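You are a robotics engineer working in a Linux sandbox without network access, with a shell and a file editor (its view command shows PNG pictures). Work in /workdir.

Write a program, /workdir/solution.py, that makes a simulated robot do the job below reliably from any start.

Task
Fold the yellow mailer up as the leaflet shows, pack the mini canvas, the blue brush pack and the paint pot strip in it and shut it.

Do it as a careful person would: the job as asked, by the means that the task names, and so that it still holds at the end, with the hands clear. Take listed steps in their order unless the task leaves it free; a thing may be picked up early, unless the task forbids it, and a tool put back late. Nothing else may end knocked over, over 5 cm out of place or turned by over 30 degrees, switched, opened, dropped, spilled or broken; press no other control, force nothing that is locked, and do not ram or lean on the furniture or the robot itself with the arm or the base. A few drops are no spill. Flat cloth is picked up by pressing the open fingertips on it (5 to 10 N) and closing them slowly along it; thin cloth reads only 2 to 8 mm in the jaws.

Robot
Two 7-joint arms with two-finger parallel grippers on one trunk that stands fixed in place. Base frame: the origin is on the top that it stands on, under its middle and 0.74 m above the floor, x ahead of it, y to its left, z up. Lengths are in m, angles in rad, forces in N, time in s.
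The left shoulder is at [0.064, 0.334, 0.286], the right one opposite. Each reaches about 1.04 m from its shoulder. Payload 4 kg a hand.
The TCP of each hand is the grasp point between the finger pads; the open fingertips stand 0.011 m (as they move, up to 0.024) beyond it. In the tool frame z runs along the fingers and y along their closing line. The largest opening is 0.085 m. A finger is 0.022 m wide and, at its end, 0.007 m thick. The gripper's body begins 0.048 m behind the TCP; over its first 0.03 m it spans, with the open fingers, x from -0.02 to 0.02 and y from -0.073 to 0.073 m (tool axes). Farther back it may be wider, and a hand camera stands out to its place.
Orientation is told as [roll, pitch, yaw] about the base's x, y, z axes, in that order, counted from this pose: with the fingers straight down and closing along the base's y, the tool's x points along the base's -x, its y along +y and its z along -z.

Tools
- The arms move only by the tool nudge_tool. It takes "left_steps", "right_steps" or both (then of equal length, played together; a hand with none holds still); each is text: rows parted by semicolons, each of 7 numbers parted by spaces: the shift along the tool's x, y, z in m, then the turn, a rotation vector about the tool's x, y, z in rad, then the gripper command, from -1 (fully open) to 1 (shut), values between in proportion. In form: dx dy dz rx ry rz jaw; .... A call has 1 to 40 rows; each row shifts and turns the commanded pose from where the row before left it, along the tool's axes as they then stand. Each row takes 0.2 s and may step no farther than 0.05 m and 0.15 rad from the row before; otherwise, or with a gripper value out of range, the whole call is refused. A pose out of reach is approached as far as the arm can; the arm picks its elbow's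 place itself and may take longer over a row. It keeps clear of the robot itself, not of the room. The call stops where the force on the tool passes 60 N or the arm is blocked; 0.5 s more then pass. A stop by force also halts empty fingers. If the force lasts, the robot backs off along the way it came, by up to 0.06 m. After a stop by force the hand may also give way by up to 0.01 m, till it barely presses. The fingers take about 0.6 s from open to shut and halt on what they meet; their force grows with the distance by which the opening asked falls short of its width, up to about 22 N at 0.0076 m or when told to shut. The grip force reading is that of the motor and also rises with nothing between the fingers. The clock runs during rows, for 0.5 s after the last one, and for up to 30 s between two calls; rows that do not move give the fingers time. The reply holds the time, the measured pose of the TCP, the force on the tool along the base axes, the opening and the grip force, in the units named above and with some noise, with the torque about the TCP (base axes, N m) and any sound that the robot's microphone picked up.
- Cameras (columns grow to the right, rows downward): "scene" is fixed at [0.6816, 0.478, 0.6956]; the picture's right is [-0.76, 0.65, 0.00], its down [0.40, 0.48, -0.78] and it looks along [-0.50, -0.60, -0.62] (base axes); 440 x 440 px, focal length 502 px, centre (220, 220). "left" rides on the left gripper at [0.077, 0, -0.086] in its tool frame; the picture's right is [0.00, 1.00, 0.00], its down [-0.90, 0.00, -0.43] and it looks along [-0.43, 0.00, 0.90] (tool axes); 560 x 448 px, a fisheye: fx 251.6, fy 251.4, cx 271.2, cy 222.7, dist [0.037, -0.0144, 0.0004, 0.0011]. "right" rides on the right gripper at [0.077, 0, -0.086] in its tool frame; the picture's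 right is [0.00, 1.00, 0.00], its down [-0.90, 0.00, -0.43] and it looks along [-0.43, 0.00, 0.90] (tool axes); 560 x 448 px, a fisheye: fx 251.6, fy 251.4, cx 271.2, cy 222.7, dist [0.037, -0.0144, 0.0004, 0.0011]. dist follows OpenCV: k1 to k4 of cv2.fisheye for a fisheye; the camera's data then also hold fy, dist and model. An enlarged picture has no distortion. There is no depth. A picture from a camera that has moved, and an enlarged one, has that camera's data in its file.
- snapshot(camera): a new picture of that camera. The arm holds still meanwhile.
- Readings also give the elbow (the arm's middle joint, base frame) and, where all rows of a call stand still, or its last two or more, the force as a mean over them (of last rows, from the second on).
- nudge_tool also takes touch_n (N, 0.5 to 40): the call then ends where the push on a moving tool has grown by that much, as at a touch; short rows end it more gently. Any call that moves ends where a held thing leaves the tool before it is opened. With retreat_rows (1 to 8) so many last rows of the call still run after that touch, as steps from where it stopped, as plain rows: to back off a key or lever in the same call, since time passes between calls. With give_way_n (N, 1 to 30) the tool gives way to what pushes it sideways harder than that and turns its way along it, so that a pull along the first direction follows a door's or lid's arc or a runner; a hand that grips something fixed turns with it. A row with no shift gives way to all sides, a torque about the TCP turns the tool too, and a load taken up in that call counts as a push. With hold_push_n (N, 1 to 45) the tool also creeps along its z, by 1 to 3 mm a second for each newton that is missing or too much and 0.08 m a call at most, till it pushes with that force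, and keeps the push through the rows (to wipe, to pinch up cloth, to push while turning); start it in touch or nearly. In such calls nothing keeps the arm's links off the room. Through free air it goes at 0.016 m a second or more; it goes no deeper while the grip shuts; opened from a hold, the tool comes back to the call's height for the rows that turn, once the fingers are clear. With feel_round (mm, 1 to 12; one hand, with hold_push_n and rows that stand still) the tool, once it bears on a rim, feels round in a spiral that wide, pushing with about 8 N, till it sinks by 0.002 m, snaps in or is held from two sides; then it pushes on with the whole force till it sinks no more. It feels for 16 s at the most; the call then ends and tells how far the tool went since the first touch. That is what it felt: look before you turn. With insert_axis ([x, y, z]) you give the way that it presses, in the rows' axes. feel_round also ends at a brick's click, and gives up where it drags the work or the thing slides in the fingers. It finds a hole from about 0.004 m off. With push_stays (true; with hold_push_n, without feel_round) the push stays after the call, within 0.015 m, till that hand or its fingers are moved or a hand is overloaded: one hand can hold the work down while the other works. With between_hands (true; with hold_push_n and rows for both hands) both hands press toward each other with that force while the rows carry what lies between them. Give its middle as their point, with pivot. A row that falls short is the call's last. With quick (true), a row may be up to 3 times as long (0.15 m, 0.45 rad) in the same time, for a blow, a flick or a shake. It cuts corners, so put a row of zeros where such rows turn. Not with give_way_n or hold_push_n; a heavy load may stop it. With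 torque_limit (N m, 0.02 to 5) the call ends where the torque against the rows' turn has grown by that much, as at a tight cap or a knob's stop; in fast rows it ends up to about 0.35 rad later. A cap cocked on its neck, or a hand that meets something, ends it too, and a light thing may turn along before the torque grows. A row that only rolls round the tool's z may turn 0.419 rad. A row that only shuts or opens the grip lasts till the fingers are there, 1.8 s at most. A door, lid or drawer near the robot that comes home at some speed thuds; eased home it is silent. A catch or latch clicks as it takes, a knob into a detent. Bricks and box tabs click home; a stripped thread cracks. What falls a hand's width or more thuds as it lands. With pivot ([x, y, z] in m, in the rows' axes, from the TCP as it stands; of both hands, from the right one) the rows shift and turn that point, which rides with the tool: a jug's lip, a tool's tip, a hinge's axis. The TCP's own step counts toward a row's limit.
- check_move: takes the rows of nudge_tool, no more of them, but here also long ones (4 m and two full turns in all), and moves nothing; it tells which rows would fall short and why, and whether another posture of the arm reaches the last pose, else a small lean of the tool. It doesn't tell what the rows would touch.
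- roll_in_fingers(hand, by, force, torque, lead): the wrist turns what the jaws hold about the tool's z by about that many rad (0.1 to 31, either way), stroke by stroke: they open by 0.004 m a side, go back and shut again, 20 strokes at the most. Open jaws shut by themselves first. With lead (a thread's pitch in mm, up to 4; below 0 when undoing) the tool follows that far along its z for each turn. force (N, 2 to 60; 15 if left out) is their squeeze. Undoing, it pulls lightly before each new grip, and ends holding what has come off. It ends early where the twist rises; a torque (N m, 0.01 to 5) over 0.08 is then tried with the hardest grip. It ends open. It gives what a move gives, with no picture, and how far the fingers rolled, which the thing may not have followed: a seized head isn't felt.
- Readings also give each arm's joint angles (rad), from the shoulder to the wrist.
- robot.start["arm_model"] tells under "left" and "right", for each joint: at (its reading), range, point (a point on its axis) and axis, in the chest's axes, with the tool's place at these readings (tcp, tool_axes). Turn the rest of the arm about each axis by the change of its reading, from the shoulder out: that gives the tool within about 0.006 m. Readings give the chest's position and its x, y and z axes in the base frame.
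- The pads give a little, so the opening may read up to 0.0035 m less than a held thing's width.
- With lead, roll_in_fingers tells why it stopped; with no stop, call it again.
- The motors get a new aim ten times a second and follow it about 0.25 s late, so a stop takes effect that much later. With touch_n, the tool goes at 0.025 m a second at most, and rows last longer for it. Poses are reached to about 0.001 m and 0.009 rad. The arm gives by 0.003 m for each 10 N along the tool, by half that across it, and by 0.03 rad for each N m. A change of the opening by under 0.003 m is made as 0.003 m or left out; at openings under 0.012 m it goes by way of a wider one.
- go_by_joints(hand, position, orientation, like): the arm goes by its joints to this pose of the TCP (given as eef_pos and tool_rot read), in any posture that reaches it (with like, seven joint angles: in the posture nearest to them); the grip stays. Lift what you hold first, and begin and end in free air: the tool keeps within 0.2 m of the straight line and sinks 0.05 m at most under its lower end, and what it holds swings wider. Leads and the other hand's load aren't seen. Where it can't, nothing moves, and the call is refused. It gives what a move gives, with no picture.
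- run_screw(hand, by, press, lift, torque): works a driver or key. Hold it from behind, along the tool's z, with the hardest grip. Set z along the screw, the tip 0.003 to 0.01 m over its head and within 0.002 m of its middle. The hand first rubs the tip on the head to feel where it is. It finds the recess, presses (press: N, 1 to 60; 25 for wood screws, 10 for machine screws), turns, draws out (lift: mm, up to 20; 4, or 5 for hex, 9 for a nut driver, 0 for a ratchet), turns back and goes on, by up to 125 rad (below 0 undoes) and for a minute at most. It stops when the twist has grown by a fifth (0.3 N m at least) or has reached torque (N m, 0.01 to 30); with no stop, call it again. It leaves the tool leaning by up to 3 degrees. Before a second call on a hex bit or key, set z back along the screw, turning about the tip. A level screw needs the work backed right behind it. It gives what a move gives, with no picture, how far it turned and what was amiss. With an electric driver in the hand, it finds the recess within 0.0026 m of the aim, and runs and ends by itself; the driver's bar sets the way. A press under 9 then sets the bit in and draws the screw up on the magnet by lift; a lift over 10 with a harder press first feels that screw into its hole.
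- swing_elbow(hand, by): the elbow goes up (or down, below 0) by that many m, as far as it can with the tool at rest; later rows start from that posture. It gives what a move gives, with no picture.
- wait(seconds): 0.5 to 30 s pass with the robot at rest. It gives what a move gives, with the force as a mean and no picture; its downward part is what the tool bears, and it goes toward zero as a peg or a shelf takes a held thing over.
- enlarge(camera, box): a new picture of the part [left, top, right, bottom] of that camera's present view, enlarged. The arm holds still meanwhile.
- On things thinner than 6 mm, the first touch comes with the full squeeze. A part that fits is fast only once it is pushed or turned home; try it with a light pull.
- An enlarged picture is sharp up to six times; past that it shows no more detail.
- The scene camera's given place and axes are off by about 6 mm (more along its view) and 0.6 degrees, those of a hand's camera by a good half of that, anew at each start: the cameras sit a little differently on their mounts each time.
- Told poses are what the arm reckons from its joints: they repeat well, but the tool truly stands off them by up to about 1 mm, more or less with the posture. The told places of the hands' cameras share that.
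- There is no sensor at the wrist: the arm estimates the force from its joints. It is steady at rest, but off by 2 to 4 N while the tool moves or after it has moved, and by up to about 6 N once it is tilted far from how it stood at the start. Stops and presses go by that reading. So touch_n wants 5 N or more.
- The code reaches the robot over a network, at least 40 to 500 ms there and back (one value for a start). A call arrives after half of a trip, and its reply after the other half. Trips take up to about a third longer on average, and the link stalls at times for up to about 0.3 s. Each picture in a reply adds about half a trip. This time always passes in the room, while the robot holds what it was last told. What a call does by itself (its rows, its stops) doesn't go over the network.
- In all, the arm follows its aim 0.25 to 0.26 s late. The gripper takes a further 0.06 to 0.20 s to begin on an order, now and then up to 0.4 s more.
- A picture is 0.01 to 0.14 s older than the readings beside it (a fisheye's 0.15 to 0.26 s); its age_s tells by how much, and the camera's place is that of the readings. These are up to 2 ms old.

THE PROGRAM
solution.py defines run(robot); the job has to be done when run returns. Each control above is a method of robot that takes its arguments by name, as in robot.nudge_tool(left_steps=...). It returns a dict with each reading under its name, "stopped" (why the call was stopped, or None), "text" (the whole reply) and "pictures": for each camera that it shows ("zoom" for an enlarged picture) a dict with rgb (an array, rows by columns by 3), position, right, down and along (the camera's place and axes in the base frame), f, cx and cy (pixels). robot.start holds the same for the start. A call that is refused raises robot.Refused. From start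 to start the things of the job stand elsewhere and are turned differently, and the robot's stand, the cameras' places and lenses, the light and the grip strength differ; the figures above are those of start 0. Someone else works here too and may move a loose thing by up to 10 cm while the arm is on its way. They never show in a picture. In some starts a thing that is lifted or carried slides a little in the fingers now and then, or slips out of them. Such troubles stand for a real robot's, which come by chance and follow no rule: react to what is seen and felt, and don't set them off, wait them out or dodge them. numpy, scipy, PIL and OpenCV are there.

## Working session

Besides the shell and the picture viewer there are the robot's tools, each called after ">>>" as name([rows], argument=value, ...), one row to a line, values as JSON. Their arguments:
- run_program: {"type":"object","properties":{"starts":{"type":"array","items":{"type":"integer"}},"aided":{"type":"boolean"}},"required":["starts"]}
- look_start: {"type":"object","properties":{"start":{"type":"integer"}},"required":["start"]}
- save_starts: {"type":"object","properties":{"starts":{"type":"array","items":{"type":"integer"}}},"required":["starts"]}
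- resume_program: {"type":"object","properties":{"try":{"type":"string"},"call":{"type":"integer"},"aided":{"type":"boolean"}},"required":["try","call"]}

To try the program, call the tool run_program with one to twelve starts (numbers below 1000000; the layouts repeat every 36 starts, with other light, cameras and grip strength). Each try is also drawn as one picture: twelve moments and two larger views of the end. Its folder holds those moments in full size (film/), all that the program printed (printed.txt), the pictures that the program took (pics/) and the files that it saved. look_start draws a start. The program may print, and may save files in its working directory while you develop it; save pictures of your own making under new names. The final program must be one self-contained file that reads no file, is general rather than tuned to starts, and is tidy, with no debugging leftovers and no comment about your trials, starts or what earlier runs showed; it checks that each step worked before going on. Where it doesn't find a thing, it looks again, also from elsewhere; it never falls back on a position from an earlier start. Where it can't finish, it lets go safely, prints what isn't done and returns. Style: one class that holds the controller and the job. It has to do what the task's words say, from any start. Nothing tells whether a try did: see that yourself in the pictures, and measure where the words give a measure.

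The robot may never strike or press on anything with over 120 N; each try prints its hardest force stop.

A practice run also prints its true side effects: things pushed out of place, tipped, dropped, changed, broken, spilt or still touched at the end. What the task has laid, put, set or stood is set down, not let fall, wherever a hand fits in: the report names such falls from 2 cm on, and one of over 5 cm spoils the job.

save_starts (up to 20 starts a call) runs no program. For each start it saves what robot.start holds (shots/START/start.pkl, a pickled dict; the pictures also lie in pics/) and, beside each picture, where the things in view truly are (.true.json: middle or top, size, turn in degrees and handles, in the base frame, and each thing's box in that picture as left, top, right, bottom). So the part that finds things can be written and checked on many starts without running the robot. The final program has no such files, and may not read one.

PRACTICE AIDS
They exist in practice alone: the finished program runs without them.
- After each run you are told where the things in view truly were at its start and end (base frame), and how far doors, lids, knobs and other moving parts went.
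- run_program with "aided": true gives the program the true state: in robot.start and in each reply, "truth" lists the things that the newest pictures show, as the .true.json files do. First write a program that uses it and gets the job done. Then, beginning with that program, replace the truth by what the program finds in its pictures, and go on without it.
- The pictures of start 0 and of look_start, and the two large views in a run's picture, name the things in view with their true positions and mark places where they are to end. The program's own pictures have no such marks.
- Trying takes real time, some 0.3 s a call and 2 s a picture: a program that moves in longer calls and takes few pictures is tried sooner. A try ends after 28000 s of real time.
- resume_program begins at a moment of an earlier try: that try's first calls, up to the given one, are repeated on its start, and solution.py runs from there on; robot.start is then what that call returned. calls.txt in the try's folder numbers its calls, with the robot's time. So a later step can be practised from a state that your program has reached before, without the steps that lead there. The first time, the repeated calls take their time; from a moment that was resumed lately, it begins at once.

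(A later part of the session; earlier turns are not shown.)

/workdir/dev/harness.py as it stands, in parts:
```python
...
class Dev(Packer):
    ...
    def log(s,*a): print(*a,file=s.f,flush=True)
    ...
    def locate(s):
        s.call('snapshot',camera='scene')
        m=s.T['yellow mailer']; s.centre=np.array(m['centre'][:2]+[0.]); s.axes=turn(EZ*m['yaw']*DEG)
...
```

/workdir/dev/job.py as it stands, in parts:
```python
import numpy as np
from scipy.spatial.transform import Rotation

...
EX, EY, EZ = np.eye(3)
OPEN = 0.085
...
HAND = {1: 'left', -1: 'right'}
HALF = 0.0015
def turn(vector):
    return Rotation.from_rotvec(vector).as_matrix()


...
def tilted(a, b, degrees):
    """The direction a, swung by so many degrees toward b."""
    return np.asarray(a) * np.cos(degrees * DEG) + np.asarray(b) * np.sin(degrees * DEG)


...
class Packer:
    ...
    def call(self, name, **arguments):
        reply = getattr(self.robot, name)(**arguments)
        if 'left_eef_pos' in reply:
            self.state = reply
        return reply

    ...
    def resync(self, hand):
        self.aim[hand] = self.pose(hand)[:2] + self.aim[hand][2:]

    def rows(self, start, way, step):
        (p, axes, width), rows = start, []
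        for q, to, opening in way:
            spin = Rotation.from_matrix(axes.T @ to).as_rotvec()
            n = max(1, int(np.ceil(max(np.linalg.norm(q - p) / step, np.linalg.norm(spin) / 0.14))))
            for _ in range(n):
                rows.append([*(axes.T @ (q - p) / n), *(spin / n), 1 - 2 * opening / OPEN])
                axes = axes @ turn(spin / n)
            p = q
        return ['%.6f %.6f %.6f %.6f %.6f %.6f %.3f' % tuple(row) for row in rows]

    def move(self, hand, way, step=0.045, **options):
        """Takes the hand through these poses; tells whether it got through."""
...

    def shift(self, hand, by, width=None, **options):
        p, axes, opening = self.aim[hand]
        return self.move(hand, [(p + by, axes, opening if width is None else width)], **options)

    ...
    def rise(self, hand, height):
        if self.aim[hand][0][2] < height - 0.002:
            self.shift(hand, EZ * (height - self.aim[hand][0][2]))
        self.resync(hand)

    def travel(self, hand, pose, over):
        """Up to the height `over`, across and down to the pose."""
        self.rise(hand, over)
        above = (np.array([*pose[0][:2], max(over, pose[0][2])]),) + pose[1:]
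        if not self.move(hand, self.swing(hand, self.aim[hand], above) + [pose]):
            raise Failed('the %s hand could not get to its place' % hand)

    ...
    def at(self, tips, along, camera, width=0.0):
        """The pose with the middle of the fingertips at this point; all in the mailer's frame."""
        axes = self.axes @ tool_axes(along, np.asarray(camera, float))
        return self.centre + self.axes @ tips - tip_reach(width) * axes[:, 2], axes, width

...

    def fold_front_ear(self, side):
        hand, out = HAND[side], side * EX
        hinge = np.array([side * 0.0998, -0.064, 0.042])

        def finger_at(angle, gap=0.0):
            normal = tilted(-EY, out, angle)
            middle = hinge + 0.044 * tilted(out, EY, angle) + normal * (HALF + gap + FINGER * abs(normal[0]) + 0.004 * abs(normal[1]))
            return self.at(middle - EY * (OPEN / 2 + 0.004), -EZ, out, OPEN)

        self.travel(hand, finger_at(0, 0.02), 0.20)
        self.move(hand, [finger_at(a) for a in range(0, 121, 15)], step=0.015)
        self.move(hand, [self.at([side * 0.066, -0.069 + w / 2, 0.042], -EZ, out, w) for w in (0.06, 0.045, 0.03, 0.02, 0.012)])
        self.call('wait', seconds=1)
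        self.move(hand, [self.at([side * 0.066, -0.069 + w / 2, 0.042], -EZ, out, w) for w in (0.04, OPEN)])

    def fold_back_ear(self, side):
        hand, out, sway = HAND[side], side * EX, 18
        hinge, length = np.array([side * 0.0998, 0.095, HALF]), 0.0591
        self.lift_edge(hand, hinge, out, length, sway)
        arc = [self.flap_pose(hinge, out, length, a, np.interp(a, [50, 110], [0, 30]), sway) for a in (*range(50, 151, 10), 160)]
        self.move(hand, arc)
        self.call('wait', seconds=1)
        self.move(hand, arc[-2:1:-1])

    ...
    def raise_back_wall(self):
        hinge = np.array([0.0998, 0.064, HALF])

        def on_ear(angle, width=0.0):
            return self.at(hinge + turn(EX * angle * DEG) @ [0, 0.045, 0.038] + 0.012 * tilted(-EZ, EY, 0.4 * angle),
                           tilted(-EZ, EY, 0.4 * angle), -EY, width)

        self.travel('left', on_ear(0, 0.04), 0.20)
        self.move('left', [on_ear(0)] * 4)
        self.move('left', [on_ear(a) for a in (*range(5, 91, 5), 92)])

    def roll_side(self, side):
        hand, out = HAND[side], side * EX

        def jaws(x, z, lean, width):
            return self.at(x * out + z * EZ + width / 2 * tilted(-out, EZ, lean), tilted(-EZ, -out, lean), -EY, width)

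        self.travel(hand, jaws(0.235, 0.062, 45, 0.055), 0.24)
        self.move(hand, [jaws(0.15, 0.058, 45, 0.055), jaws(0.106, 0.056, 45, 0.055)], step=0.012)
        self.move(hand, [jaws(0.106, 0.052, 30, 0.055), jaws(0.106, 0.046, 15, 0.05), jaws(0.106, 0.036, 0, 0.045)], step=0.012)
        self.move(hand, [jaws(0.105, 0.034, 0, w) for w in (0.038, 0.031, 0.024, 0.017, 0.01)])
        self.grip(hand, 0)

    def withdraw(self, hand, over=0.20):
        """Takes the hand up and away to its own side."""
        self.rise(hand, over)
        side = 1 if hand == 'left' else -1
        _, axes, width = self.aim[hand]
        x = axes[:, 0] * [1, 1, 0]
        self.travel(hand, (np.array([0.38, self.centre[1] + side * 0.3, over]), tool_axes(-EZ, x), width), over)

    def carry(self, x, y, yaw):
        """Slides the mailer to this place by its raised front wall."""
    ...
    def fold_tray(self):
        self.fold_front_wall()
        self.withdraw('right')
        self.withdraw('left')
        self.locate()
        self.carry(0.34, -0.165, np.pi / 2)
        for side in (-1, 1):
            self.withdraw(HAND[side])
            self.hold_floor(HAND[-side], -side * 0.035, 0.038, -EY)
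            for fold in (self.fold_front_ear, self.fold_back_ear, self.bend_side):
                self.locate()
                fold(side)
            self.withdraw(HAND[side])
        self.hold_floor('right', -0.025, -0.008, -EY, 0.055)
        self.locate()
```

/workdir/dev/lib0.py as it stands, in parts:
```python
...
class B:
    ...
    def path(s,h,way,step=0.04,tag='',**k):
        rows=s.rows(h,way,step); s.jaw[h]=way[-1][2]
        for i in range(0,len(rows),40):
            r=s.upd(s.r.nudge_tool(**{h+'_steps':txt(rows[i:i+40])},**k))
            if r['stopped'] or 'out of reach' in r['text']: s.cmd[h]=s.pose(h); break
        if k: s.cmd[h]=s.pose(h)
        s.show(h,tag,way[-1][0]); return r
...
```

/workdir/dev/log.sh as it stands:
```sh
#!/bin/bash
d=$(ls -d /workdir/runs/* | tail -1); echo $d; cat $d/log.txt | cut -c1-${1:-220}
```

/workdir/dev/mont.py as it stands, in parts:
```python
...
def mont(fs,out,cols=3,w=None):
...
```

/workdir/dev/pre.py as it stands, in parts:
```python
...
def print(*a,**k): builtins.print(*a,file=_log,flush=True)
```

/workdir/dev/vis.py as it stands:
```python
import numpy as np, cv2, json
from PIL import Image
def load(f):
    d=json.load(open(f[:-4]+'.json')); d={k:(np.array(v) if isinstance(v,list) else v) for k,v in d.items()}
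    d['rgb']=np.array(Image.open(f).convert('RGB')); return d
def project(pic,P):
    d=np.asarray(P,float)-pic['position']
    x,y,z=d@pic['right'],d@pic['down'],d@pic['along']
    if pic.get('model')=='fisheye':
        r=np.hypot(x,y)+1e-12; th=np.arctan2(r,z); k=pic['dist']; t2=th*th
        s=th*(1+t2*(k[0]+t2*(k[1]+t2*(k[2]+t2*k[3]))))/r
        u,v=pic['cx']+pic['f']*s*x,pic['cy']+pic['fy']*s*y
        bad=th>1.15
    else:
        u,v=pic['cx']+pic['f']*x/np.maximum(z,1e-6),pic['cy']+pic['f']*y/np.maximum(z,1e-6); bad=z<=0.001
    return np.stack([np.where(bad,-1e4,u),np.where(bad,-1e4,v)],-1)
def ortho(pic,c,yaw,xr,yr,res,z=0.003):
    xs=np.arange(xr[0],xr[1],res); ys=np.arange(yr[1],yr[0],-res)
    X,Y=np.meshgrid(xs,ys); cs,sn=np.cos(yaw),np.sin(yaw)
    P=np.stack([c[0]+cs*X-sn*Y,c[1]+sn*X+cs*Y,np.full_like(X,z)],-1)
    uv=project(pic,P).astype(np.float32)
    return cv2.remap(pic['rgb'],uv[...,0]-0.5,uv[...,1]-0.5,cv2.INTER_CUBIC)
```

View /tmp/m.png

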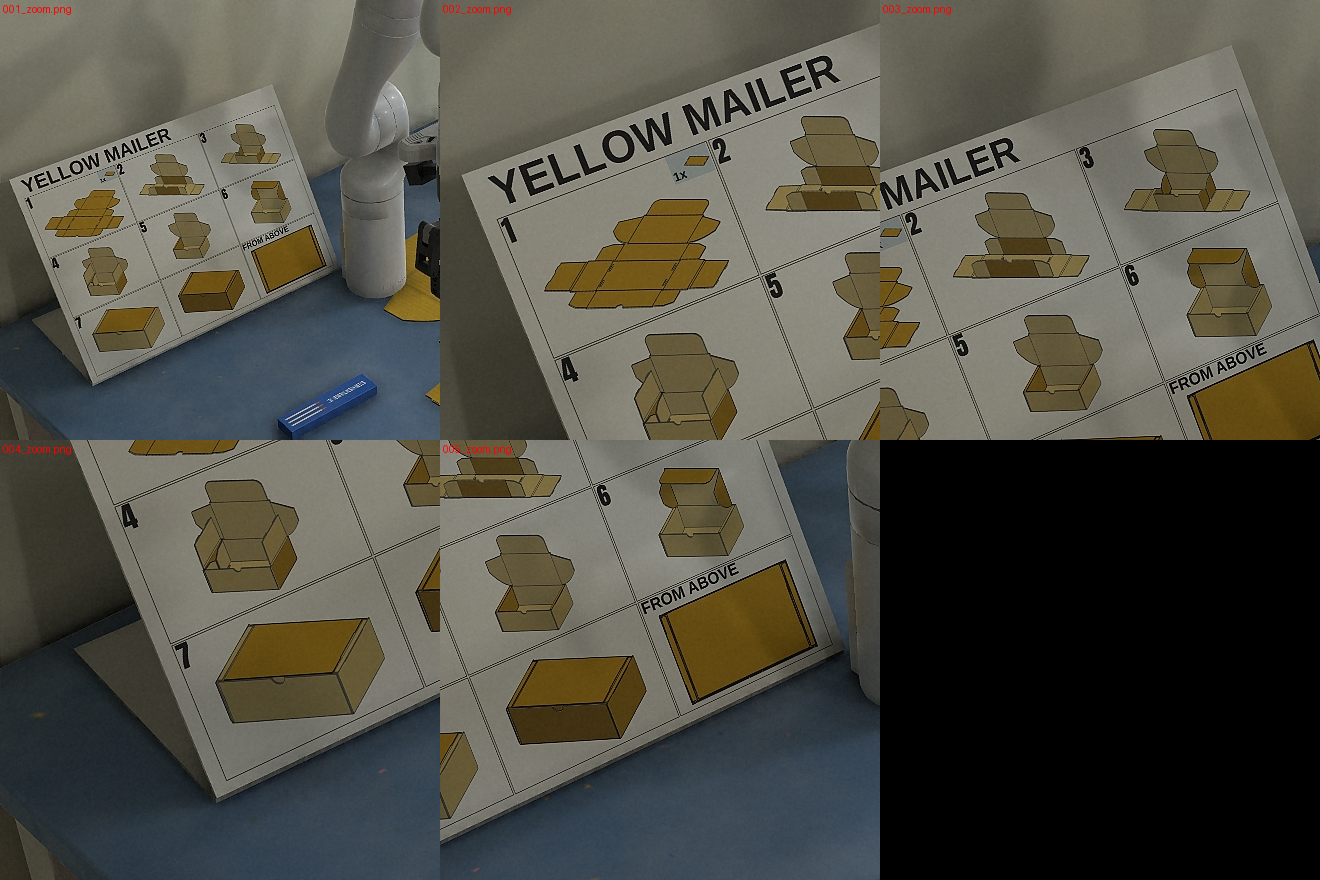

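View /tmp/m0.png

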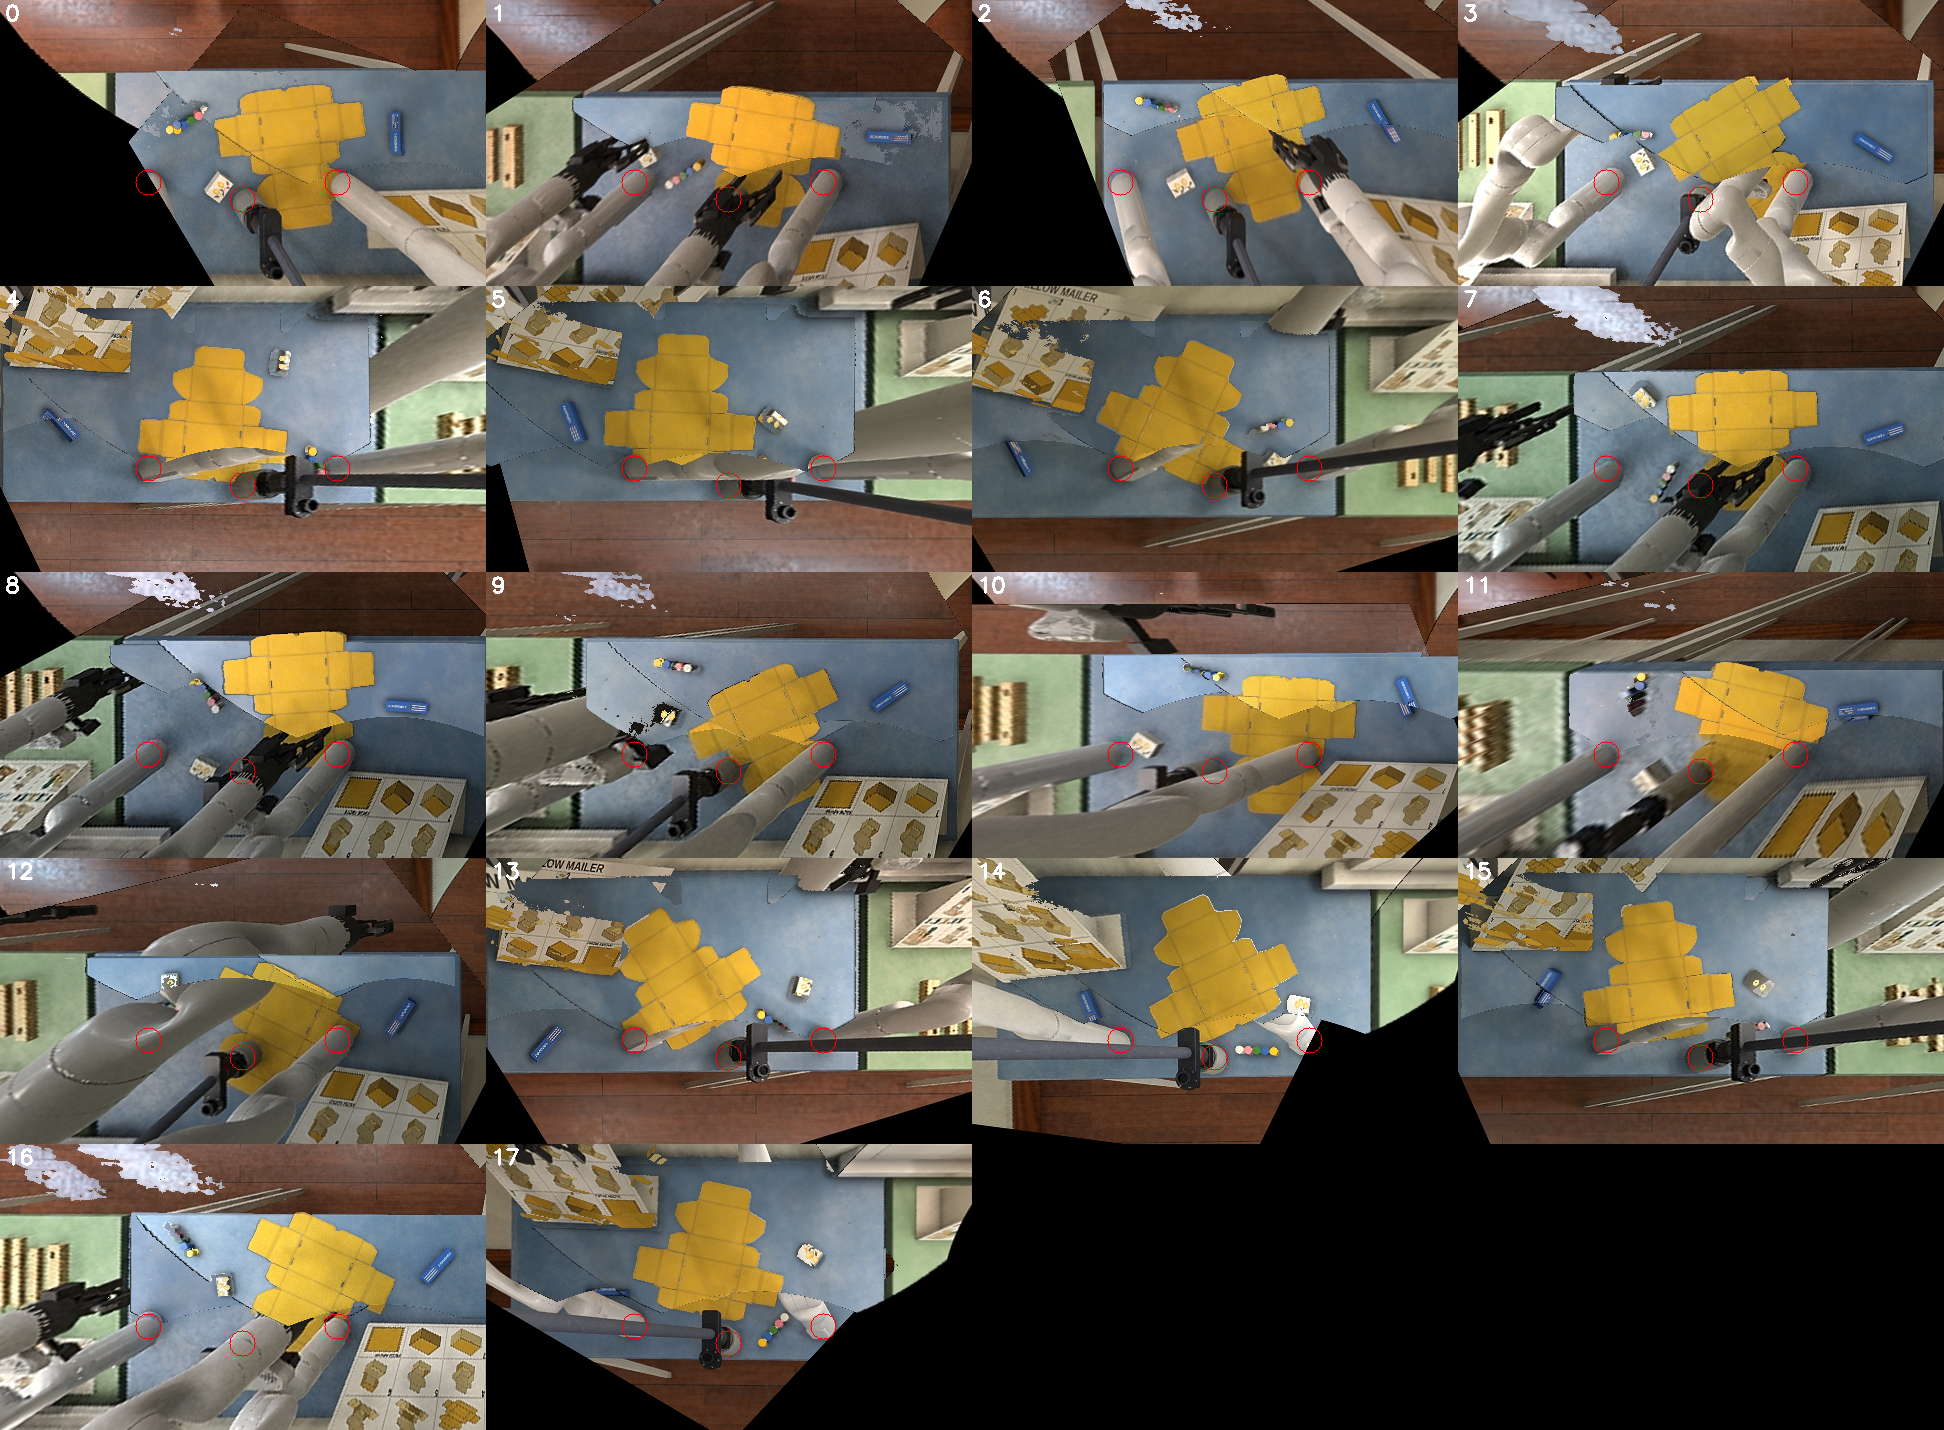

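```bash
cd /workdir; cat dev/layouts.py dev/mont.py; python - <<'E'
import pickle
s=pickle.load(open('shots/19/start.pkl','rb'))
print(s.keys()); print(s['arm_model']['left']['range']); print({k:(v if k!='rgb' else v.shape) for k,v in s['pictures']['left'].items()})
E
```

```text
import sys,pickle; sys.path.insert(0,'dev')
from vis import *
res=0.0035; xr=(-0.85,0.85); yr=(-0.3,0.7)
tiles=[]
for s in range(36):
    d=pickle.load(open(f'shots/{s}/start.pkl','rb'))
    acc=None
    for c in ('scene','left','right'):
        o=ortho(d['pictures'][c],(0,0),-np.pi/2,xr,yr,res,0)
        if acc is None: acc=o
        else:
            o16=o.astype(int)
            m=((o16[...,2]>o16[...,0]+10)|((o16[...,0]>o16[...,2]+70)&(o16[...,1]>o16[...,2]+50)))|(acc.sum(-1)==0)
            acc[m]=o[m]
    acc=np.ascontiguousarray(acc)
    def px(x,y): return int((-y-xr[0])/res),int((yr[1]-x)/res)
    for p in ((0,0),(0.06,0.33),(0.06,-0.33)): cv2.circle(acc,px(*p),int(0.046/res),(255,0,0),1)
    cv2.putText(acc,str(s),(5,20),0,0.7,(255,255,255),2)
    tiles.append(acc)
for k in range(2):
    T=tiles[k*18:k*18+18]+[tiles[0]*0]*2
    Image.fromarray(np.vstack([np.hstack(T[i*4:i*4+4]) for i in range(5)])).save(f'/tmp/m{k}.png')
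import sys
from PIL import Image, ImageDraw
def mont(fs,out,cols=3,w=None):
    ims=[Image.open(f).convert('RGB') for f in fs]
    if w: ims=[i.resize((w,int(i.height*w/i.width)),Image.LANCZOS) for i in ims]
    W=max(i.width for i in ims);H=max(i.height for i in ims)
    M=Image.new('RGB',(W*min(cols,len(ims)),H*((len(ims)+cols-1)//cols)))
    for k,(i,f) in enumerate(zip(ims,fs)):
        ImageDraw.Draw(i).text((3,3),f.split('/')[-1],fill=(255,0,0))
        M.paste(i,((k%cols)*W,(k//cols)*H))
    M.save(out)
if __name__=='__main__':
    mont(sys.argv[3:],'/tmp/m.png',int(sys.argv[1]),int(sys.argv[2]) or None)
dict_keys(['stopped', 'text', 't', 'left_eef_pos', 'left_tool_rot', 'left_contact_force', 'left_wrist_torque', 'left_gripper_width', 'left_grip_force', 'left_joint angles', 'left_elbow', 'right_eef_pos', 'right_tool_rot', 'right_contact_force', 'right_wrist_torque', 'right_gripper_width', 'right_grip_force', 'right_joint angles', 'right_elbow', 'chest position', 'chest axes', 'pictures', 'arm_model'])
[[-3.05433, 3.05433], [-2.19911, 2.19911], [-3.05433, 3.05433], [0.03491, 2.53073], [-3.05433, 3.05433], [-2.04204, 2.04204], [-3.05433, 3.05433]]
{'position': array([ 0.2944, -0.0583,  0.3241]), 'right': array([-6.e-04,  1.e+00, -4.e-04]), 'down': array([9.030e-01, 7.000e-04, 4.297e-01]), 'along': array([ 4.297e-01, -1.000e-04, -9.030e-01]), 'f': 251.6, 'cx': 271.2, 'cy': 222.7, 'fy': 251.4, 'dist': array([ 0.037 , -0.0144,  0.0004,  0.0011]), 'model': 'fisheye', 'age_s': 0.209, 'rgb': (448, 560, 3)}
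```

```bash
cd /workdir; python - <<'E'
import re
s=open('dev/job.py').read()
a=s.index("    def fold_front_ear"); b=s.index("    def fold_back_ear")
s=s[:a]+'''    def fold_front_ear(self, side):
        """Takes the ear between the jaws from above and turns it about its crease."""
        hand, up, inward = HAND[side], tilted(EZ, -EY, 4), tilted(EY, EZ, 4)

        def on_ear(angle, width):
            ear = tilted(side * EX, inward, angle)
            return self.at([side * 0.0998, -0.064, HALF] + 0.046 * up + 0.044 * ear, -up, -ear, width)

        self.travel(hand, on_ear(0, 0.03), 0.20)
        self.move(hand, [on_ear(0, 0.0045)] * 3)
        self.move(hand, [on_ear(a, 0.0045) for a in (*range(10, 151, 10), 158)])
        self.call('wait', seconds=5)
        self.move(hand, [on_ear(a, 0.0045) for a in range(150, 89, -10)])
        self.move(hand, [on_ear(90, 0.025)] * 2)

'''+s[b:]
s=s.replace('''        if self.aim[hand][0][2] < height - 0.002:
            self.shift(hand, EZ * (height - self.aim[hand][0][2]))
''','''        for _ in range(2):
            if self.aim[hand][0][2] < height - 0.002:
                self.shift(hand, EZ * (height - self.aim[hand][0][2]))
''')
s=s.replace('''        self.withdraw('left')
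        self.locate()
        self.carry(0.34, -0.165, np.pi / 2)
        for side''','''        self.withdraw('left')

    def fold_flaps(self):
        self.locate()
        self.carry(0.35, -0.155, np.pi / 2)
        for side''')
open('dev/job.py','w').write(s)
E
cat > solution.py <<'E'
import sys; sys.path.insert(0,'/workdir/dev')
from harness import *
def run(robot):
    s=Dev(robot)
    s.fold_flaps()
    s.raise_back_wall()
    s.call('snapshot',camera='scene')
    s.withdraw('right')
    s.roll_side(-1)
    s.call('snapshot',camera='scene')
E
cat > dev/l.sh <<'E'
#!/bin/bash
bash /workdir/dev/log.sh 210 | grep -v -e 'snapshot$' -e 'rise<.*w[0-9.]*$' -e 'travel<.*w[0-9.]*$' -e 'wait$' | tail -${1:-70}
E
```

```text
(no output)
```

>>> resume_program(try="021_start19", call=17, aided=true)

```text
start 19: the program ran to its end; ended at 245 s after 82 calls; force stops 1, the hardest at 64 N; side effects: kit box right back ear is still touched; kit box left roll is still touched; kit box left inner is still touched; picture: runs/022_start19/film.png
truly, at the start (base frame, m): yellow mailer middle [0.353, -0.167, 0.002], turned 97.0 degrees; mini canvas middle [0.088, 0.072, 0.008], turned -94.0 degrees; yellow mailer inside top [0.349, -0.168, 0.003], turned 97.0 degrees; blue brush pack middle [0.246, -0.636, 0.008], turned -137.0 degrees; paint pot strip middle [0.355, 0.215, 0.009], turned 149.0 degrees; yellow mailer right outer wall middle [0.336, -0.027, 0.002], turned to -0.0 degrees (shut 90.0, open 0.0); yellow mailer right front ear middle [0.437, -0.027, 0.002], turned to -0.0 degrees (shut 90.0, open 0.0); yellow mailer right wall top middle [0.331, 0.013, 0.002], turned to 0.0 degrees (shut 90.0, open 0.0); yellow mailer right inner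 wall middle [0.327, 0.053, 0.002], turned to 0.0 degrees (shut 90.0, open 0.0); yellow mailer front wall middle [0.454, -0.155, 0.002], turned to 0.0 degrees (shut 90.0, open 0.0); yellow mailer right back ear middle [0.238, -0.051, 0.002], turned to 0.0 degrees (shut 90.0, open 0.0); yellow mailer back wall middle [0.252, -0.179, 0.002], turned to -0.0 degrees (shut 90.0, open 0.0); yellow mailer right lid wing middle [0.138, -0.072, 0.002], turned to 0.0 degrees (shut 90.0, open 0.0); yellow mailer left front ear middle [0.468, -0.283, 0.002], turned to -0.0 degrees (shut 90.0, open 0.0); yellow mailer left outer wall middle [0.37, -0.307, 0.002], turned to -0.0 degrees (shut 90.0, open 0.0); yellow mailer lid middle [0.153, -0.191, 0.002], turned to -0.0 degrees (shut 90.0, open 0.0)
truly, at the end (base frame, m): yellow mailer middle [0.358, -0.127, 0.002], turned 90.0 degrees; mini canvas middle [0.088, 0.072, 0.008], turned -94.0 degrees; yellow mailer inside top [0.354, -0.127, 0.003], turned 90.0 degrees; blue brush pack middle [0.246, -0.636, 0.008], turned -137.0 degrees; paint pot strip middle [0.355, 0.215, 0.009], turned 149.0 degrees; yellow mailer left inner wall middle [0.359, -0.278, 0.085], turned to -17.4 degrees (shut 90.0, open 0.0); yellow mailer right back ear middle [0.314, -0.031, 0.043], turned to 97.1 degrees (shut 90.0, open 0.0); yellow mailer left wall top middle [0.359, -0.29, 0.047], turned to 89.4 degrees (shut 90.0, open 0.0); yellow mailer left outer wall middle [0.358, -0.261, 0.023], turned to 34.6 degrees (shut 90.0, open 0.0); yellow mailer right outer wall middle [0.358, 0.005, 0.026], turned to 40.2 degrees (shut 90.0, open 0.0); yellow mailer left front ear middle [0.4, -0.235, 0.042], turned to 74.3 degrees (shut 90.0, open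 0.0); yellow mailer right front ear middle [0.399, -0.027, 0.042], turned to 89.8 degrees (shut 90.0, open 0.0); yellow mailer left back ear middle [0.315, -0.227, 0.043], turned to 89.7 degrees (shut 90.0, open 0.0); yellow mailer right wall top middle [0.358, 0.036, 0.052], turned to 2.6 degrees (shut 90.0, open 0.0); yellow mailer right inner wall middle [0.358, 0.061, 0.084], turned to 9.7 degrees (shut 90.0, open 0.0); yellow mailer right lid wing middle [0.264, -0.007, 0.136], turned to 0.1 degrees (shut 90.0, open 0.0)
truly, parts that move: yellow mailer right outer wall turns from 90 (shut) to 0 (open) degrees: -0 at the start, -0 to 83.6 on the way, 40.2 at the end; yellow mailer right front ear turns from 90 (shut) to 0 (open) degrees: -0 at the start, -14.2 to 155.6 on the way, 89.8 at the end; yellow mailer right wall top turns from 90 (shut) to 0 (open) degrees: 0 at the start, 0 to 15 on the way, 2.6 at the end; yellow mailer right inner wall turns from 90 (shut) to 0 (open) degrees: 0 at the start, 0 to 19.4 on the way, 9.7 at the end; yellow mailer front wall turns from 90 (shut) to 0 (open) degrees: 0 at the start, 0 to 141.9 on the way, 83.9 at the end; yellow mailer right back ear turns from 90 (shut) to 0 (open) degrees: 0 at the start, 0 to 164.5 on the way, 97.1 at the end; yellow mailer back wall turns from 90 (shut) to 0 (open) degrees: -0 at the start, -0 to 74.2 on the way, 74.1 at the end; yellow mailer right lid wing turns from 90 (shut) to 0 (open) degrees: 0 at the start, 0 to 0.1 on the way, 0.1 at the end
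```

```bash
bash /workdir/dev/l.sh
```

```text
/workdir/runs/022_start19
1 45 locate<fold_flaps snapshot box(353, -168, 97, 0)
2 51 travel<carry R tip[0 -64 35] e[0 1 0] F[0 0 0] w40.0 fw=84
3 53 carry<fold_flaps R tip[0 -64 35] e[0 0 0] F[0 -1 0] w2.8 fw=90 box(353, -169, 97, 0)
4 54 carry<fold_flaps R tip[0 -63 34] e[0 1 0] F[-1 -1 0] w3.1 box(349, -156, 90, 0)
5 56 carry<fold_flaps R tip[0 -63 35] e[0 1 0] F[0 -2 0] w40.0 fw=84
9 71 press<hold_floor L tip[34 37 2] e[-1 -1 -6] F[6 5 20] w85.0
12 79 fold_front_ear<fold_flaps R tip[-144 -68 47] e[-1 -1 -1] F[0 -1 0] w3.1
13 86 fold_front_ear<fold_flaps R tip[-59 -51 48] e[0 -1 0] F[3 0 0] w5.3 lfe=155
15 94 fold_front_ear<fold_flaps R tip[-85 -27 50] e[15 -4 0] F[1 -2 -1] w4.0 STOP stopped in row 9 (right hand): the held thing left the tool; the commanded pose is now the lfe=109
16 95 fold_front_ear<fold_flaps R tip[-100 -23 50] e[0 0 0] F[1 -1 -1] w24.8 lfe=90 box(350, -156, 90, 0)
20 102 lift_edge<fold_back_ear R tip[-171 95 1] e[-4 0 2] F[-13 -2 8] w0.0
21 105 lift_edge<fold_back_ear R tip[-159 96 36] e[-4 1 1] F[-11 -1 6] w0.0 lbe=36
22 108 fold_back_ear<fold_flaps R tip[-66 96 16] e[0 1 0] F[0 -2 1] w0.0 lbe=165
24 112 fold_back_ear<fold_flaps R tip[-130 95 45] e[0 0 0] F[2 -1 0] w0.0 lbe=90
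28 118 lift_edge<bend_side R tip[-269 -1 0] e[-3 -1 3] F[-6 1 8] w0.0
29 120 lift_edge<bend_side R tip[-255 -2 44] e[-5 -2 1] F[-10 -1 3] w0.0 liw=21 lwt=15
30 124 bend_side<fold_flaps R tip[-112 0 54] e[0 0 0] F[0 0 0] w0.0 lwt=1 low=89 liw=18 box(350, -154, 90, 0)
32 129 bend_side<fold_flaps R tip[-220 0 60] e[0 -1 0] F[1 -1 0] w0.0 low=45
39 145 press<hold_floor R tip[-36 39 2] e[-1 1 -6] F[1 2 20] w85.0
42 150 fold_front_ear<fold_flaps L tip[143 -67 47] e[0 0 0] F[1 -1 1] w5.6 rfe=2
43 157 fold_front_ear<fold_flaps L tip[62 -50 50] e[3 1 1] F[9 1 4] w3.7 rfe=155
45 166 fold_front_ear<fold_flaps L tip[100 -24 51] e[0 0 1] F[4 -1 0] w3.1 rfe=90 fw=86
46 168 fold_front_ear<fold_flaps L tip[99 -23 52] e[-1 0 1] F[1 1 2] w24.8 fw=84
50 176 lift_edge<fold_back_ear L tip[169 95 1] e[2 0 2] F[6 1 6] w0.0
51 178 lift_edge<fold_back_ear L tip[159 95 35] e[3 0 1] F[8 0 3] w0.0 rbe=35
52 181 fold_back_ear<fold_flaps L tip[65 95 16] e[0 0 1] F[2 1 0] w0.0 rbe=163 box(350, -155, 90, 0)
54 186 fold_back_ear<fold_flaps L tip[130 95 45] e[0 0 0] F[2 3 1] w0.0 rbe=90
58 193 lift_edge<bend_side L tip[269 -1 0] e[3 -1 3] F[6 1 10] w0.0
59 195 lift_edge<bend_side L tip[257 0 43] e[6 0 0] F[12 0 4] w0.0 riw=19 rwt=15
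60 199 bend_side<fold_flaps L tip[112 0 53] e[1 0 0] F[6 2 0] w0.0 rwt=3 row=84 riw=10 low=43 box(350, -161, 90, 0)
62 204 bend_side<fold_flaps L tip[221 0 59] e[1 0 -1] F[1 2 0] w0.0 row=42
67 213 press<hold_floor R tip[-25 -7 3] e[0 1 -6] F[0 1 20] w59.2
70 220 raise_back_wall L tip[101 109 26] e[1 0 -2] F[-1 0 1] w3.1
71 224 raise_back_wall L tip[104 35 44] e[4 4 9] F[15 11 21] w3.1 rbe=88 bw=72 box(358, -160, 87, 0)
73 226 rise<withdraw R tip[-22 -7 44] e[-3 1 -136] F[1 -1 -1] w55.2 STOP stopped in row 2 (right hand): the held thing left the tool; the commanded pose is now the rbe=86 bw=74 box(361, -163, 86, 0)
77 235 travel<roll_side R tip[-216 0 81] e[0 0 0] F[1 0 0] w55.2 low=38
78 238 roll_side R tip[-110 -9 90] e[-22 -8 16] F[0 0 -1] w55.2 STOP stopped in row 12 (right hand): the force on the tool passed its limit at 64 N (the readin liw=14 rbe=89 row=40 low=62 box(362, -150, 88, 0)
79 240 roll_side R tip[-94 -10 56] e[-10 -10 12] F[-24 -11 26] w77.5 rbe=94 liw=33 lwt=52 low=46 box(360, -138, 89, 0)
80 244 roll_side R tip[-116 -9 47] e[-15 -9 11] F[-12 0 9] w38.7 STOP stopped in row 5 (right hand): the held thing left the tool; the commanded pose is now the liw=16 lwt=64 low=35 lfe=74 box(358, -131, 90, 0)
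81 245 grip<roll_side R tip[-119 -9 48] e[-3 0 2] F[-19 -2 15] w22.3 liw=-14 rbe=97 lwt=86 box(358, -127, 90, 0)
82 245 snapshot liw=-17 lwt=89
```

```bash
cd /workdir; ls runs/022_start19/film runs/022_start19/pics | tr '\n' ' '; python - <<'E'
from PIL import Image
import glob
fs=sorted(glob.glob('runs/022_start19/pics/*scene.png'))[-2:]
ims=[Image.open(f).crop((150,100,370,320)).resize((660,660),Image.LANCZOS) for f in fs]
M=Image.new('RGB',(1320,660)); [M.paste(i,(660*k,0)) for k,i in enumerate(ims)]; M.save('/tmp/m.png')
E
```

```text
runs/022_start19/film: 00_0s.png 01_18s.png 02_45s.png 03_57s.png 04_77s.png 05_95s.png 06_120s.png 07_145s.png 08_166s.png 09_186s.png 10_224s.png 11_245s.png  runs/022_start19/pics: 026_scene.json 026_scene.png 038_scene.json 038_scene.png 048_scene.json 048_scene.png 058_scene.json 058_scene.png 077_scene.json 077_scene.png 086_scene.json 086_scene.png 095_scene.json 095_scene.png 110_scene.json 110_scene.png 114_scene.json 114_scene.png 125_scene.json 125_scene.png 
```

View /tmp/m.png

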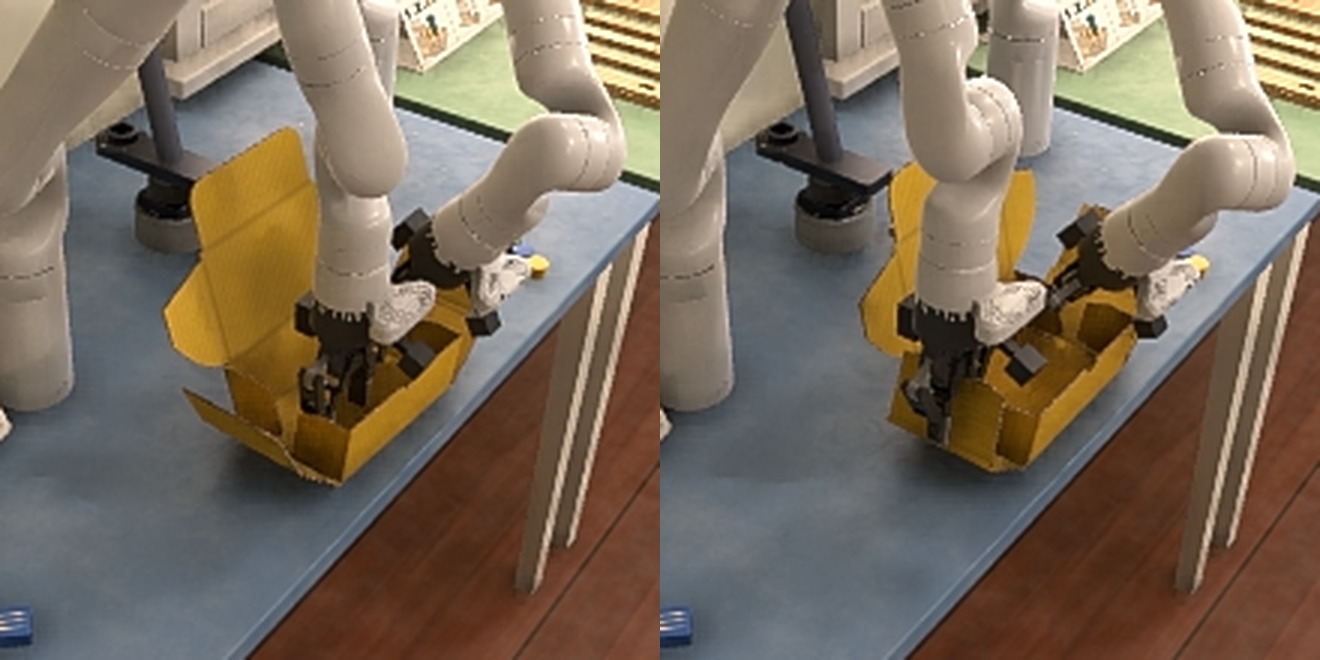

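```bash
cd /workdir; python - <<'E'
s=open('dev/job.py').read()
a=s.index("    def rows("); b=s.index("    def shift(")
s=s[:a]+'''    @staticmethod
    def divide(start, way, step):
        """The way in pieces that are short enough for one row each."""
        poses = [start]
        for q, to, width in way:
            p, axes, _ = poses[-1]
            spin = Rotation.from_matrix(axes.T @ to).as_rotvec()
            n = max(1, int(np.ceil(max(np.linalg.norm(q - p) / step, np.linalg.norm(spin) / 0.14))))
            poses += [(p + (q - p) * k / n, axes @ turn(spin * k / n), width) for k in range(1, n + 1)]
        return poses[1:]

    @staticmethod
    def rows(poses):
        return ';'.join('%.6f %.6f %.6f %.6f %.6f %.6f %.3f' % (
            *(axes.T @ (q - p)), *Rotation.from_matrix(axes.T @ to).as_rotvec(), 1 - 2 * width / OPEN)
            for (p, axes, _), (q, to, width) in zip(poses, poses[1:]))

    def move(self, hand, way, step=0.045, loaded=False, **options):
        """Takes the hand through these poses; tells whether it got through."""
        way = self.divide(self.aim[hand], way, step)
        while way:
            part, way = way[:40], way[40:]
            reply = self.call('nudge_tool', **{hand + '_steps': self.rows([self.aim[hand]] + part)}, **options)
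            self.aim[hand] = part[-1]
            if reply['stopped'] or 'out of reach' in reply['text']:
                self.resync(hand)
                let_go = re.search(r'row (\\d+).*left the tool', reply['stopped'] or '')
                if loaded or not let_go:
                    return False
                way = self.divide(self.aim[hand], part[int(let_go.group(1)) - 1:] + way, 0.045)
        return True

'''+s[b:]
s=s.replace("import numpy as np\n","import re\n\nimport numpy as np\n",1)
s=s.replace('''        for _ in range(2):
            if self.aim[hand][0][2] < height - 0.002:
                self.shift(hand, EZ * (height - self.aim[hand][0][2]))
''','''        if self.aim[hand][0][2] < height - 0.002:
            self.shift(hand, EZ * (height - self.aim[hand][0][2]))
''')
s=s.replace("0.4 * angle","0.21 * angle").replace("(*range(5, 91, 5), 92)","(*range(5, 91, 5), 91)")
s=s.replace("jaws(0.235, 0.062, 45, 0.055)","jaws(0.275, 0.062, 45, 0.055)")
s=s.replace('''        self.move(hand, [jaws(0.15, 0.058, 45, 0.055), jaws(0.106, 0.056, 45, 0.055)], step=0.012)
        self.move(hand, [jaws(0.106, 0.052, 30, 0.055), jaws(0.106, 0.046, 15, 0.05), jaws(0.106, 0.036, 0, 0.045)], step=0.012)
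        self.move(hand, [jaws(0.105, 0.034, 0, w) for w in (0.038, 0.031, 0.024, 0.017, 0.01)])
''','''        for q in [jaws(0.18, 0.058, 45, 0.055), jaws(0.15, 0.058, 45, 0.055), jaws(0.125, 0.058, 45, 0.055), jaws(0.106, 0.056, 45, 0.055),
                  jaws(0.106, 0.052, 30, 0.055), jaws(0.106, 0.046, 15, 0.05), jaws(0.106, 0.036, 0, 0.045)] + [jaws(0.105, 0.034, 0, w) for w in (0.038, 0.031, 0.024, 0.017, 0.01)]:
            self.move(hand, [q], step=0.012)
''')
open('dev/job.py','w').write(s)
h=open('dev/harness.py').read()
h+='''    def resume(s,widths={}):
        for h,w in widths.items(): s.aim[h]=s.aim[h][:2]+(w,)
        s.locate()
    def zoom(s,cam='scene',pt=None,half=0.2):
        from vis import project
        pic=s.call('snapshot',camera=cam)['pictures'][cam]
        pt=s.centre+[0,0,0.06] if pt is None else pt
        u,v=project(pic,pt); r=pic['f']*half/np.linalg.norm(pt-pic['position'])
        H,W=pic['rgb'].shape[:2]
        s.call('enlarge',camera=cam,box=[int(max(u-r,0)),int(max(v-r,0)),int(min(u+r,W)),int(min(v+r,H))])
'''
h=h.replace("if name not in('snapshot','enlarge')","if name not in('snapshot','enlarge')")
open('dev/harness.py','w').write(h)
E
sed -i "s/-e 'wait\$'/-e 'wait\$' -e 'enlarge\$'/" dev/l.sh
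cat > dev/z.sh <<'E'
#!/bin/bash
d=$(ls -d /workdir/runs/* | tail -1); python /workdir/dev/mont.py ${1:-3} ${2:-440} $(ls $d/pics/*zoom.png | tail -${3:-6})
E
cat > solution.py <<'E'
import sys; sys.path.insert(0,'/workdir/dev')
from harness import *
def run(robot):
    s=Dev(robot)
    s.resume({'right':0.055,'left':0})
    s.raise_back_wall()
    s.zoom()
    s.withdraw('right')
    s.roll_side(-1)
    s.zoom()
E
sed -n 80,88p runs/022_start19/calls.txt
```

```text
80 205.0 s nudge_tool
81 206.9 s nudge_tool
82 208.7 s nudge_tool
83 210.5 s nudge_tool
84 212.9 s nudge_tool
85 213.1 s snapshot
86 217.9 s nudge_tool
87 219.5 s nudge_tool
88 224.1 s nudge_tool
```

>>> resume_program(try="022_start19", call=84, aided=true)

```text
start 19: the program ran to its end; ended at 257 s after 27 calls; force stops 0; side effects: kit box right back ear is still touched; kit box left inner is still touched; picture: runs/023_start19/film.png
truly, at the start (base frame, m): yellow mailer middle [0.353, -0.167, 0.002], turned 97.0 degrees; mini canvas middle [0.088, 0.072, 0.008], turned -94.0 degrees; yellow mailer inside top [0.349, -0.168, 0.003], turned 97.0 degrees; blue brush pack middle [0.246, -0.636, 0.008], turned -137.0 degrees; paint pot strip middle [0.355, 0.215, 0.009], turned 149.0 degrees; yellow mailer right outer wall middle [0.336, -0.027, 0.002], turned to -0.0 degrees (shut 90.0, open 0.0); yellow mailer right front ear middle [0.437, -0.027, 0.002], turned to -0.0 degrees (shut 90.0, open 0.0); yellow mailer right wall top middle [0.331, 0.013, 0.002], turned to 0.0 degrees (shut 90.0, open 0.0); yellow mailer right inner wall middle [0.327, 0.053, 0.002], turned to 0.0 degrees (shut 90.0, open 0.0); yellow mailer front wall middle [0.454, -0.155,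 0.002], turned to 0.0 degrees (shut 90.0, open 0.0); yellow mailer right back ear middle [0.238, -0.051, 0.002], turned to 0.0 degrees (shut 90.0, open 0.0); yellow mailer back wall middle [0.252, -0.179, 0.002], turned to -0.0 degrees (shut 90.0, open 0.0); yellow mailer right lid wing middle [0.138, -0.072, 0.002], turned to 0.0 degrees (shut 90.0, open 0.0); yellow mailer left front ear middle [0.468, -0.283, 0.002], turned to -0.0 degrees (shut 90.0, open 0.0); yellow mailer left outer wall middle [0.37, -0.307, 0.002], turned to -0.0 degrees (shut 90.0, open 0.0); yellow mailer lid middle [0.153, -0.191, 0.002], turned to -0.0 degrees (shut 90.0, open 0.0)
truly, at the end (base frame, m): yellow mailer middle [0.366, -0.166, 0.004], turned 86.0 degrees; mini canvas middle [0.088, 0.072, 0.008], turned -94.0 degrees; yellow mailer inside top [0.362, -0.166, 0.005], turned 86.0 degrees; blue brush pack middle [0.246, -0.636, 0.008], turned -137.0 degrees; paint pot strip middle [0.355, 0.215, 0.009], turned 149.0 degrees; yellow mailer right back ear middle [0.324, -0.061, 0.05], turned to 84.6 degrees (shut 90.0, open 0.0); yellow mailer left outer wall middle [0.358, -0.271, 0.039], turned to 87.7 degrees (shut 90.0, open 0.0); yellow mailer left wall top middle [0.358, -0.272, 0.079], turned to 35.7 degrees (shut 90.0, open 0.0); yellow mailer left inner wall middle [0.361, -0.234, 0.074], turned to 71.2 degrees (shut 90.0, open 0.0); yellow mailer left back ear middle [0.309, -0.264, 0.046], turned to 88.6 degrees (shut 90.0, open 0.0); yellow mailer left front ear middle [0.398, -0.269, 0.041], turned to 90.2 degrees (shut 90.0, open 0.0); yellow mailer right outer wall middle [0.376, -0.035, 0.031], turned to 40.0 degrees (shut 90.0, open 0.0); yellow mailer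 right wall top middle [0.378, -0.004, 0.058], turned to 2.6 degrees (shut 90.0, open 0.0); yellow mailer right front ear middle [0.413, -0.07, 0.045], turned to 89.8 degrees (shut 90.0, open 0.0); yellow mailer right inner wall middle [0.38, 0.02, 0.09], turned to 9.7 degrees (shut 90.0, open 0.0); yellow mailer right lid wing middle [0.263, -0.041, 0.136], turned to 0.1 degrees (shut 90.0, open 0.0)
truly, parts that move: yellow mailer right outer wall turns from 90 (shut) to 0 (open) degrees: -0 at the start, -0 to 83.6 on the way, 40 at the end; yellow mailer right front ear turns from 90 (shut) to 0 (open) degrees: -0 at the start, -0.8 to 155.6 on the way, 89.8 at the end; yellow mailer right wall top turns from 90 (shut) to 0 (open) degrees: 0 at the start, 0 to 15 on the way, 2.6 at the end; yellow mailer right inner wall turns from 90 (shut) to 0 (open) degrees: 0 at the start, 0 to 19.4 on the way, 9.7 at the end; yellow mailer front wall turns from 90 (shut) to 0 (open) degrees: 0 at the start, 0 to 89.7 on the way, 83.6 at the end; yellow mailer right back ear turns from 90 (shut) to 0 (open) degrees: 0 at the start, 0 to 164.5 on the way, 84.6 at the end; yellow mailer back wall turns from 90 (shut) to 0 (open) degrees: -0 at the start, -0 to 75.3 on the way, 68 at the end; yellow mailer right lid wing turns from 90 (shut) to 0 (open) degrees: 0 at the start, 0 to 0.1 on the way, 0.1 at the end
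```

```bash
bash /workdir/dev/l.sh; bash /workdir/dev/z.sh 2 600
```

```text
/workdir/runs/023_start19
1 213 locate<resume snapshot fw=84 lfe=90 low=43 rfe=90 lbe=90 row=42 rbe=90 riw=10 liw=18 box(350, -161, 90, 0)
2 218 travel<raise_back_wall L tip[101 108 26] e[-204 138 -151] F[1 0 1] w40.0 rwt=3
3 220 raise_back_wall L tip[101 108 26] e[1 -1 0] F[-1 0 1] w3.1
4 224 raise_back_wall L tip[104 29 40] e[4 -88 12] F[11 3 15] w3.7 rbe=88 bw=75 box(359, -160, 86, 0)
7 226 rise<withdraw R tip[-22 -11 14] e[-4 -4 13] F[2 -1 0] w55.2 STOP stopped in row 2 (right hand): the held thing left the tool; the commanded pose is now the rbe=86 row=40 bw=67 box(366, -168, 87, 4)
8 227 rise<withdraw R tip[-19 -6 180] e[3 5 166] F[0 -1 0] w55.2 rbe=84 box(362, -168, 85, 3)
11 234 travel<roll_side R tip[-255 0 81] e[30 30 -144] F[1 -1 0] w55.2 box(363, -168, 85, 3)
12 237 roll_side R tip[-161 0 77] e[95 0 -5] F[0 0 -1] w55.2 lwt=2 low=71 box(363, -168, 84, 3)
13 238 roll_side R tip[-131 0 77] e[30 0 -1] F[-1 0 -1] w55.2 low=89 box(362, -168, 84, 3)
14 239 roll_side R tip[-107 -1 77] e[23 -1 0] F[-2 -1 1] w56.7 rbe=86 lwt=11 liw=34 low=93 lbe=97 lfe=115 box(364, -165, 86, 2)
15 241 roll_side R tip[-88 0 77] e[18 0 -1] F[-3 -1 2] w59.5 lwt=16 liw=40 lbe=99 lfe=126 box(364, -164, 86, 2)
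16 242 roll_side R tip[-83 0 67] e[8 0 -6] F[-1 0 4] w61.1 lwt=37 liw=43 lfe=118 box(365, -164, 86, 1)
17 243 roll_side R tip[-83 0 57] e[4 0 -8] F[-3 1 7] w61.1 lwt=44 liw=49 lfe=106
18 245 roll_side R tip[-84 0 42] e[4 0 -12] F[-1 -1 3] w62.9 STOP stopped in row 2 (right hand): the held thing left the tool; the commanded pose is now the liw=63 lwt=38 box(366, -165, 86, 1)
19 246 roll_side R tip[-84 0 40] e[0 0 -2] F[-1 -1 5] w63.2 liw=65 box(366, -164, 86, 1)
20 247 roll_side R tip[-85 0 40] e[-2 0 -1] F[1 -1 4] w66.0 lwt=36 lbe=97 lfe=103
21 248 roll_side R tip[-89 0 41] e[-3 0 1] F[2 -1 5] w67.6 low=90 liw=67 lbe=95 lfe=91 box(366, -165, 86, 1)
22 249 roll_side R tip[-92 0 41] e[-3 0 0] F[2 -1 4] w67.9 low=88 liw=69 lbe=90
23 250 roll_side R tip[-95 0 42] e[-2 0 1] F[3 0 4] w70.1 box(366, -166, 86, 1)
24 251 roll_side R tip[-98 0 43] e[-1 0 0] F[5 0 5] w72.5 liw=71
25 256 grip<roll_side R tip[-98 0 43] e[2 0 0] F[4 0 5] w72.5
```

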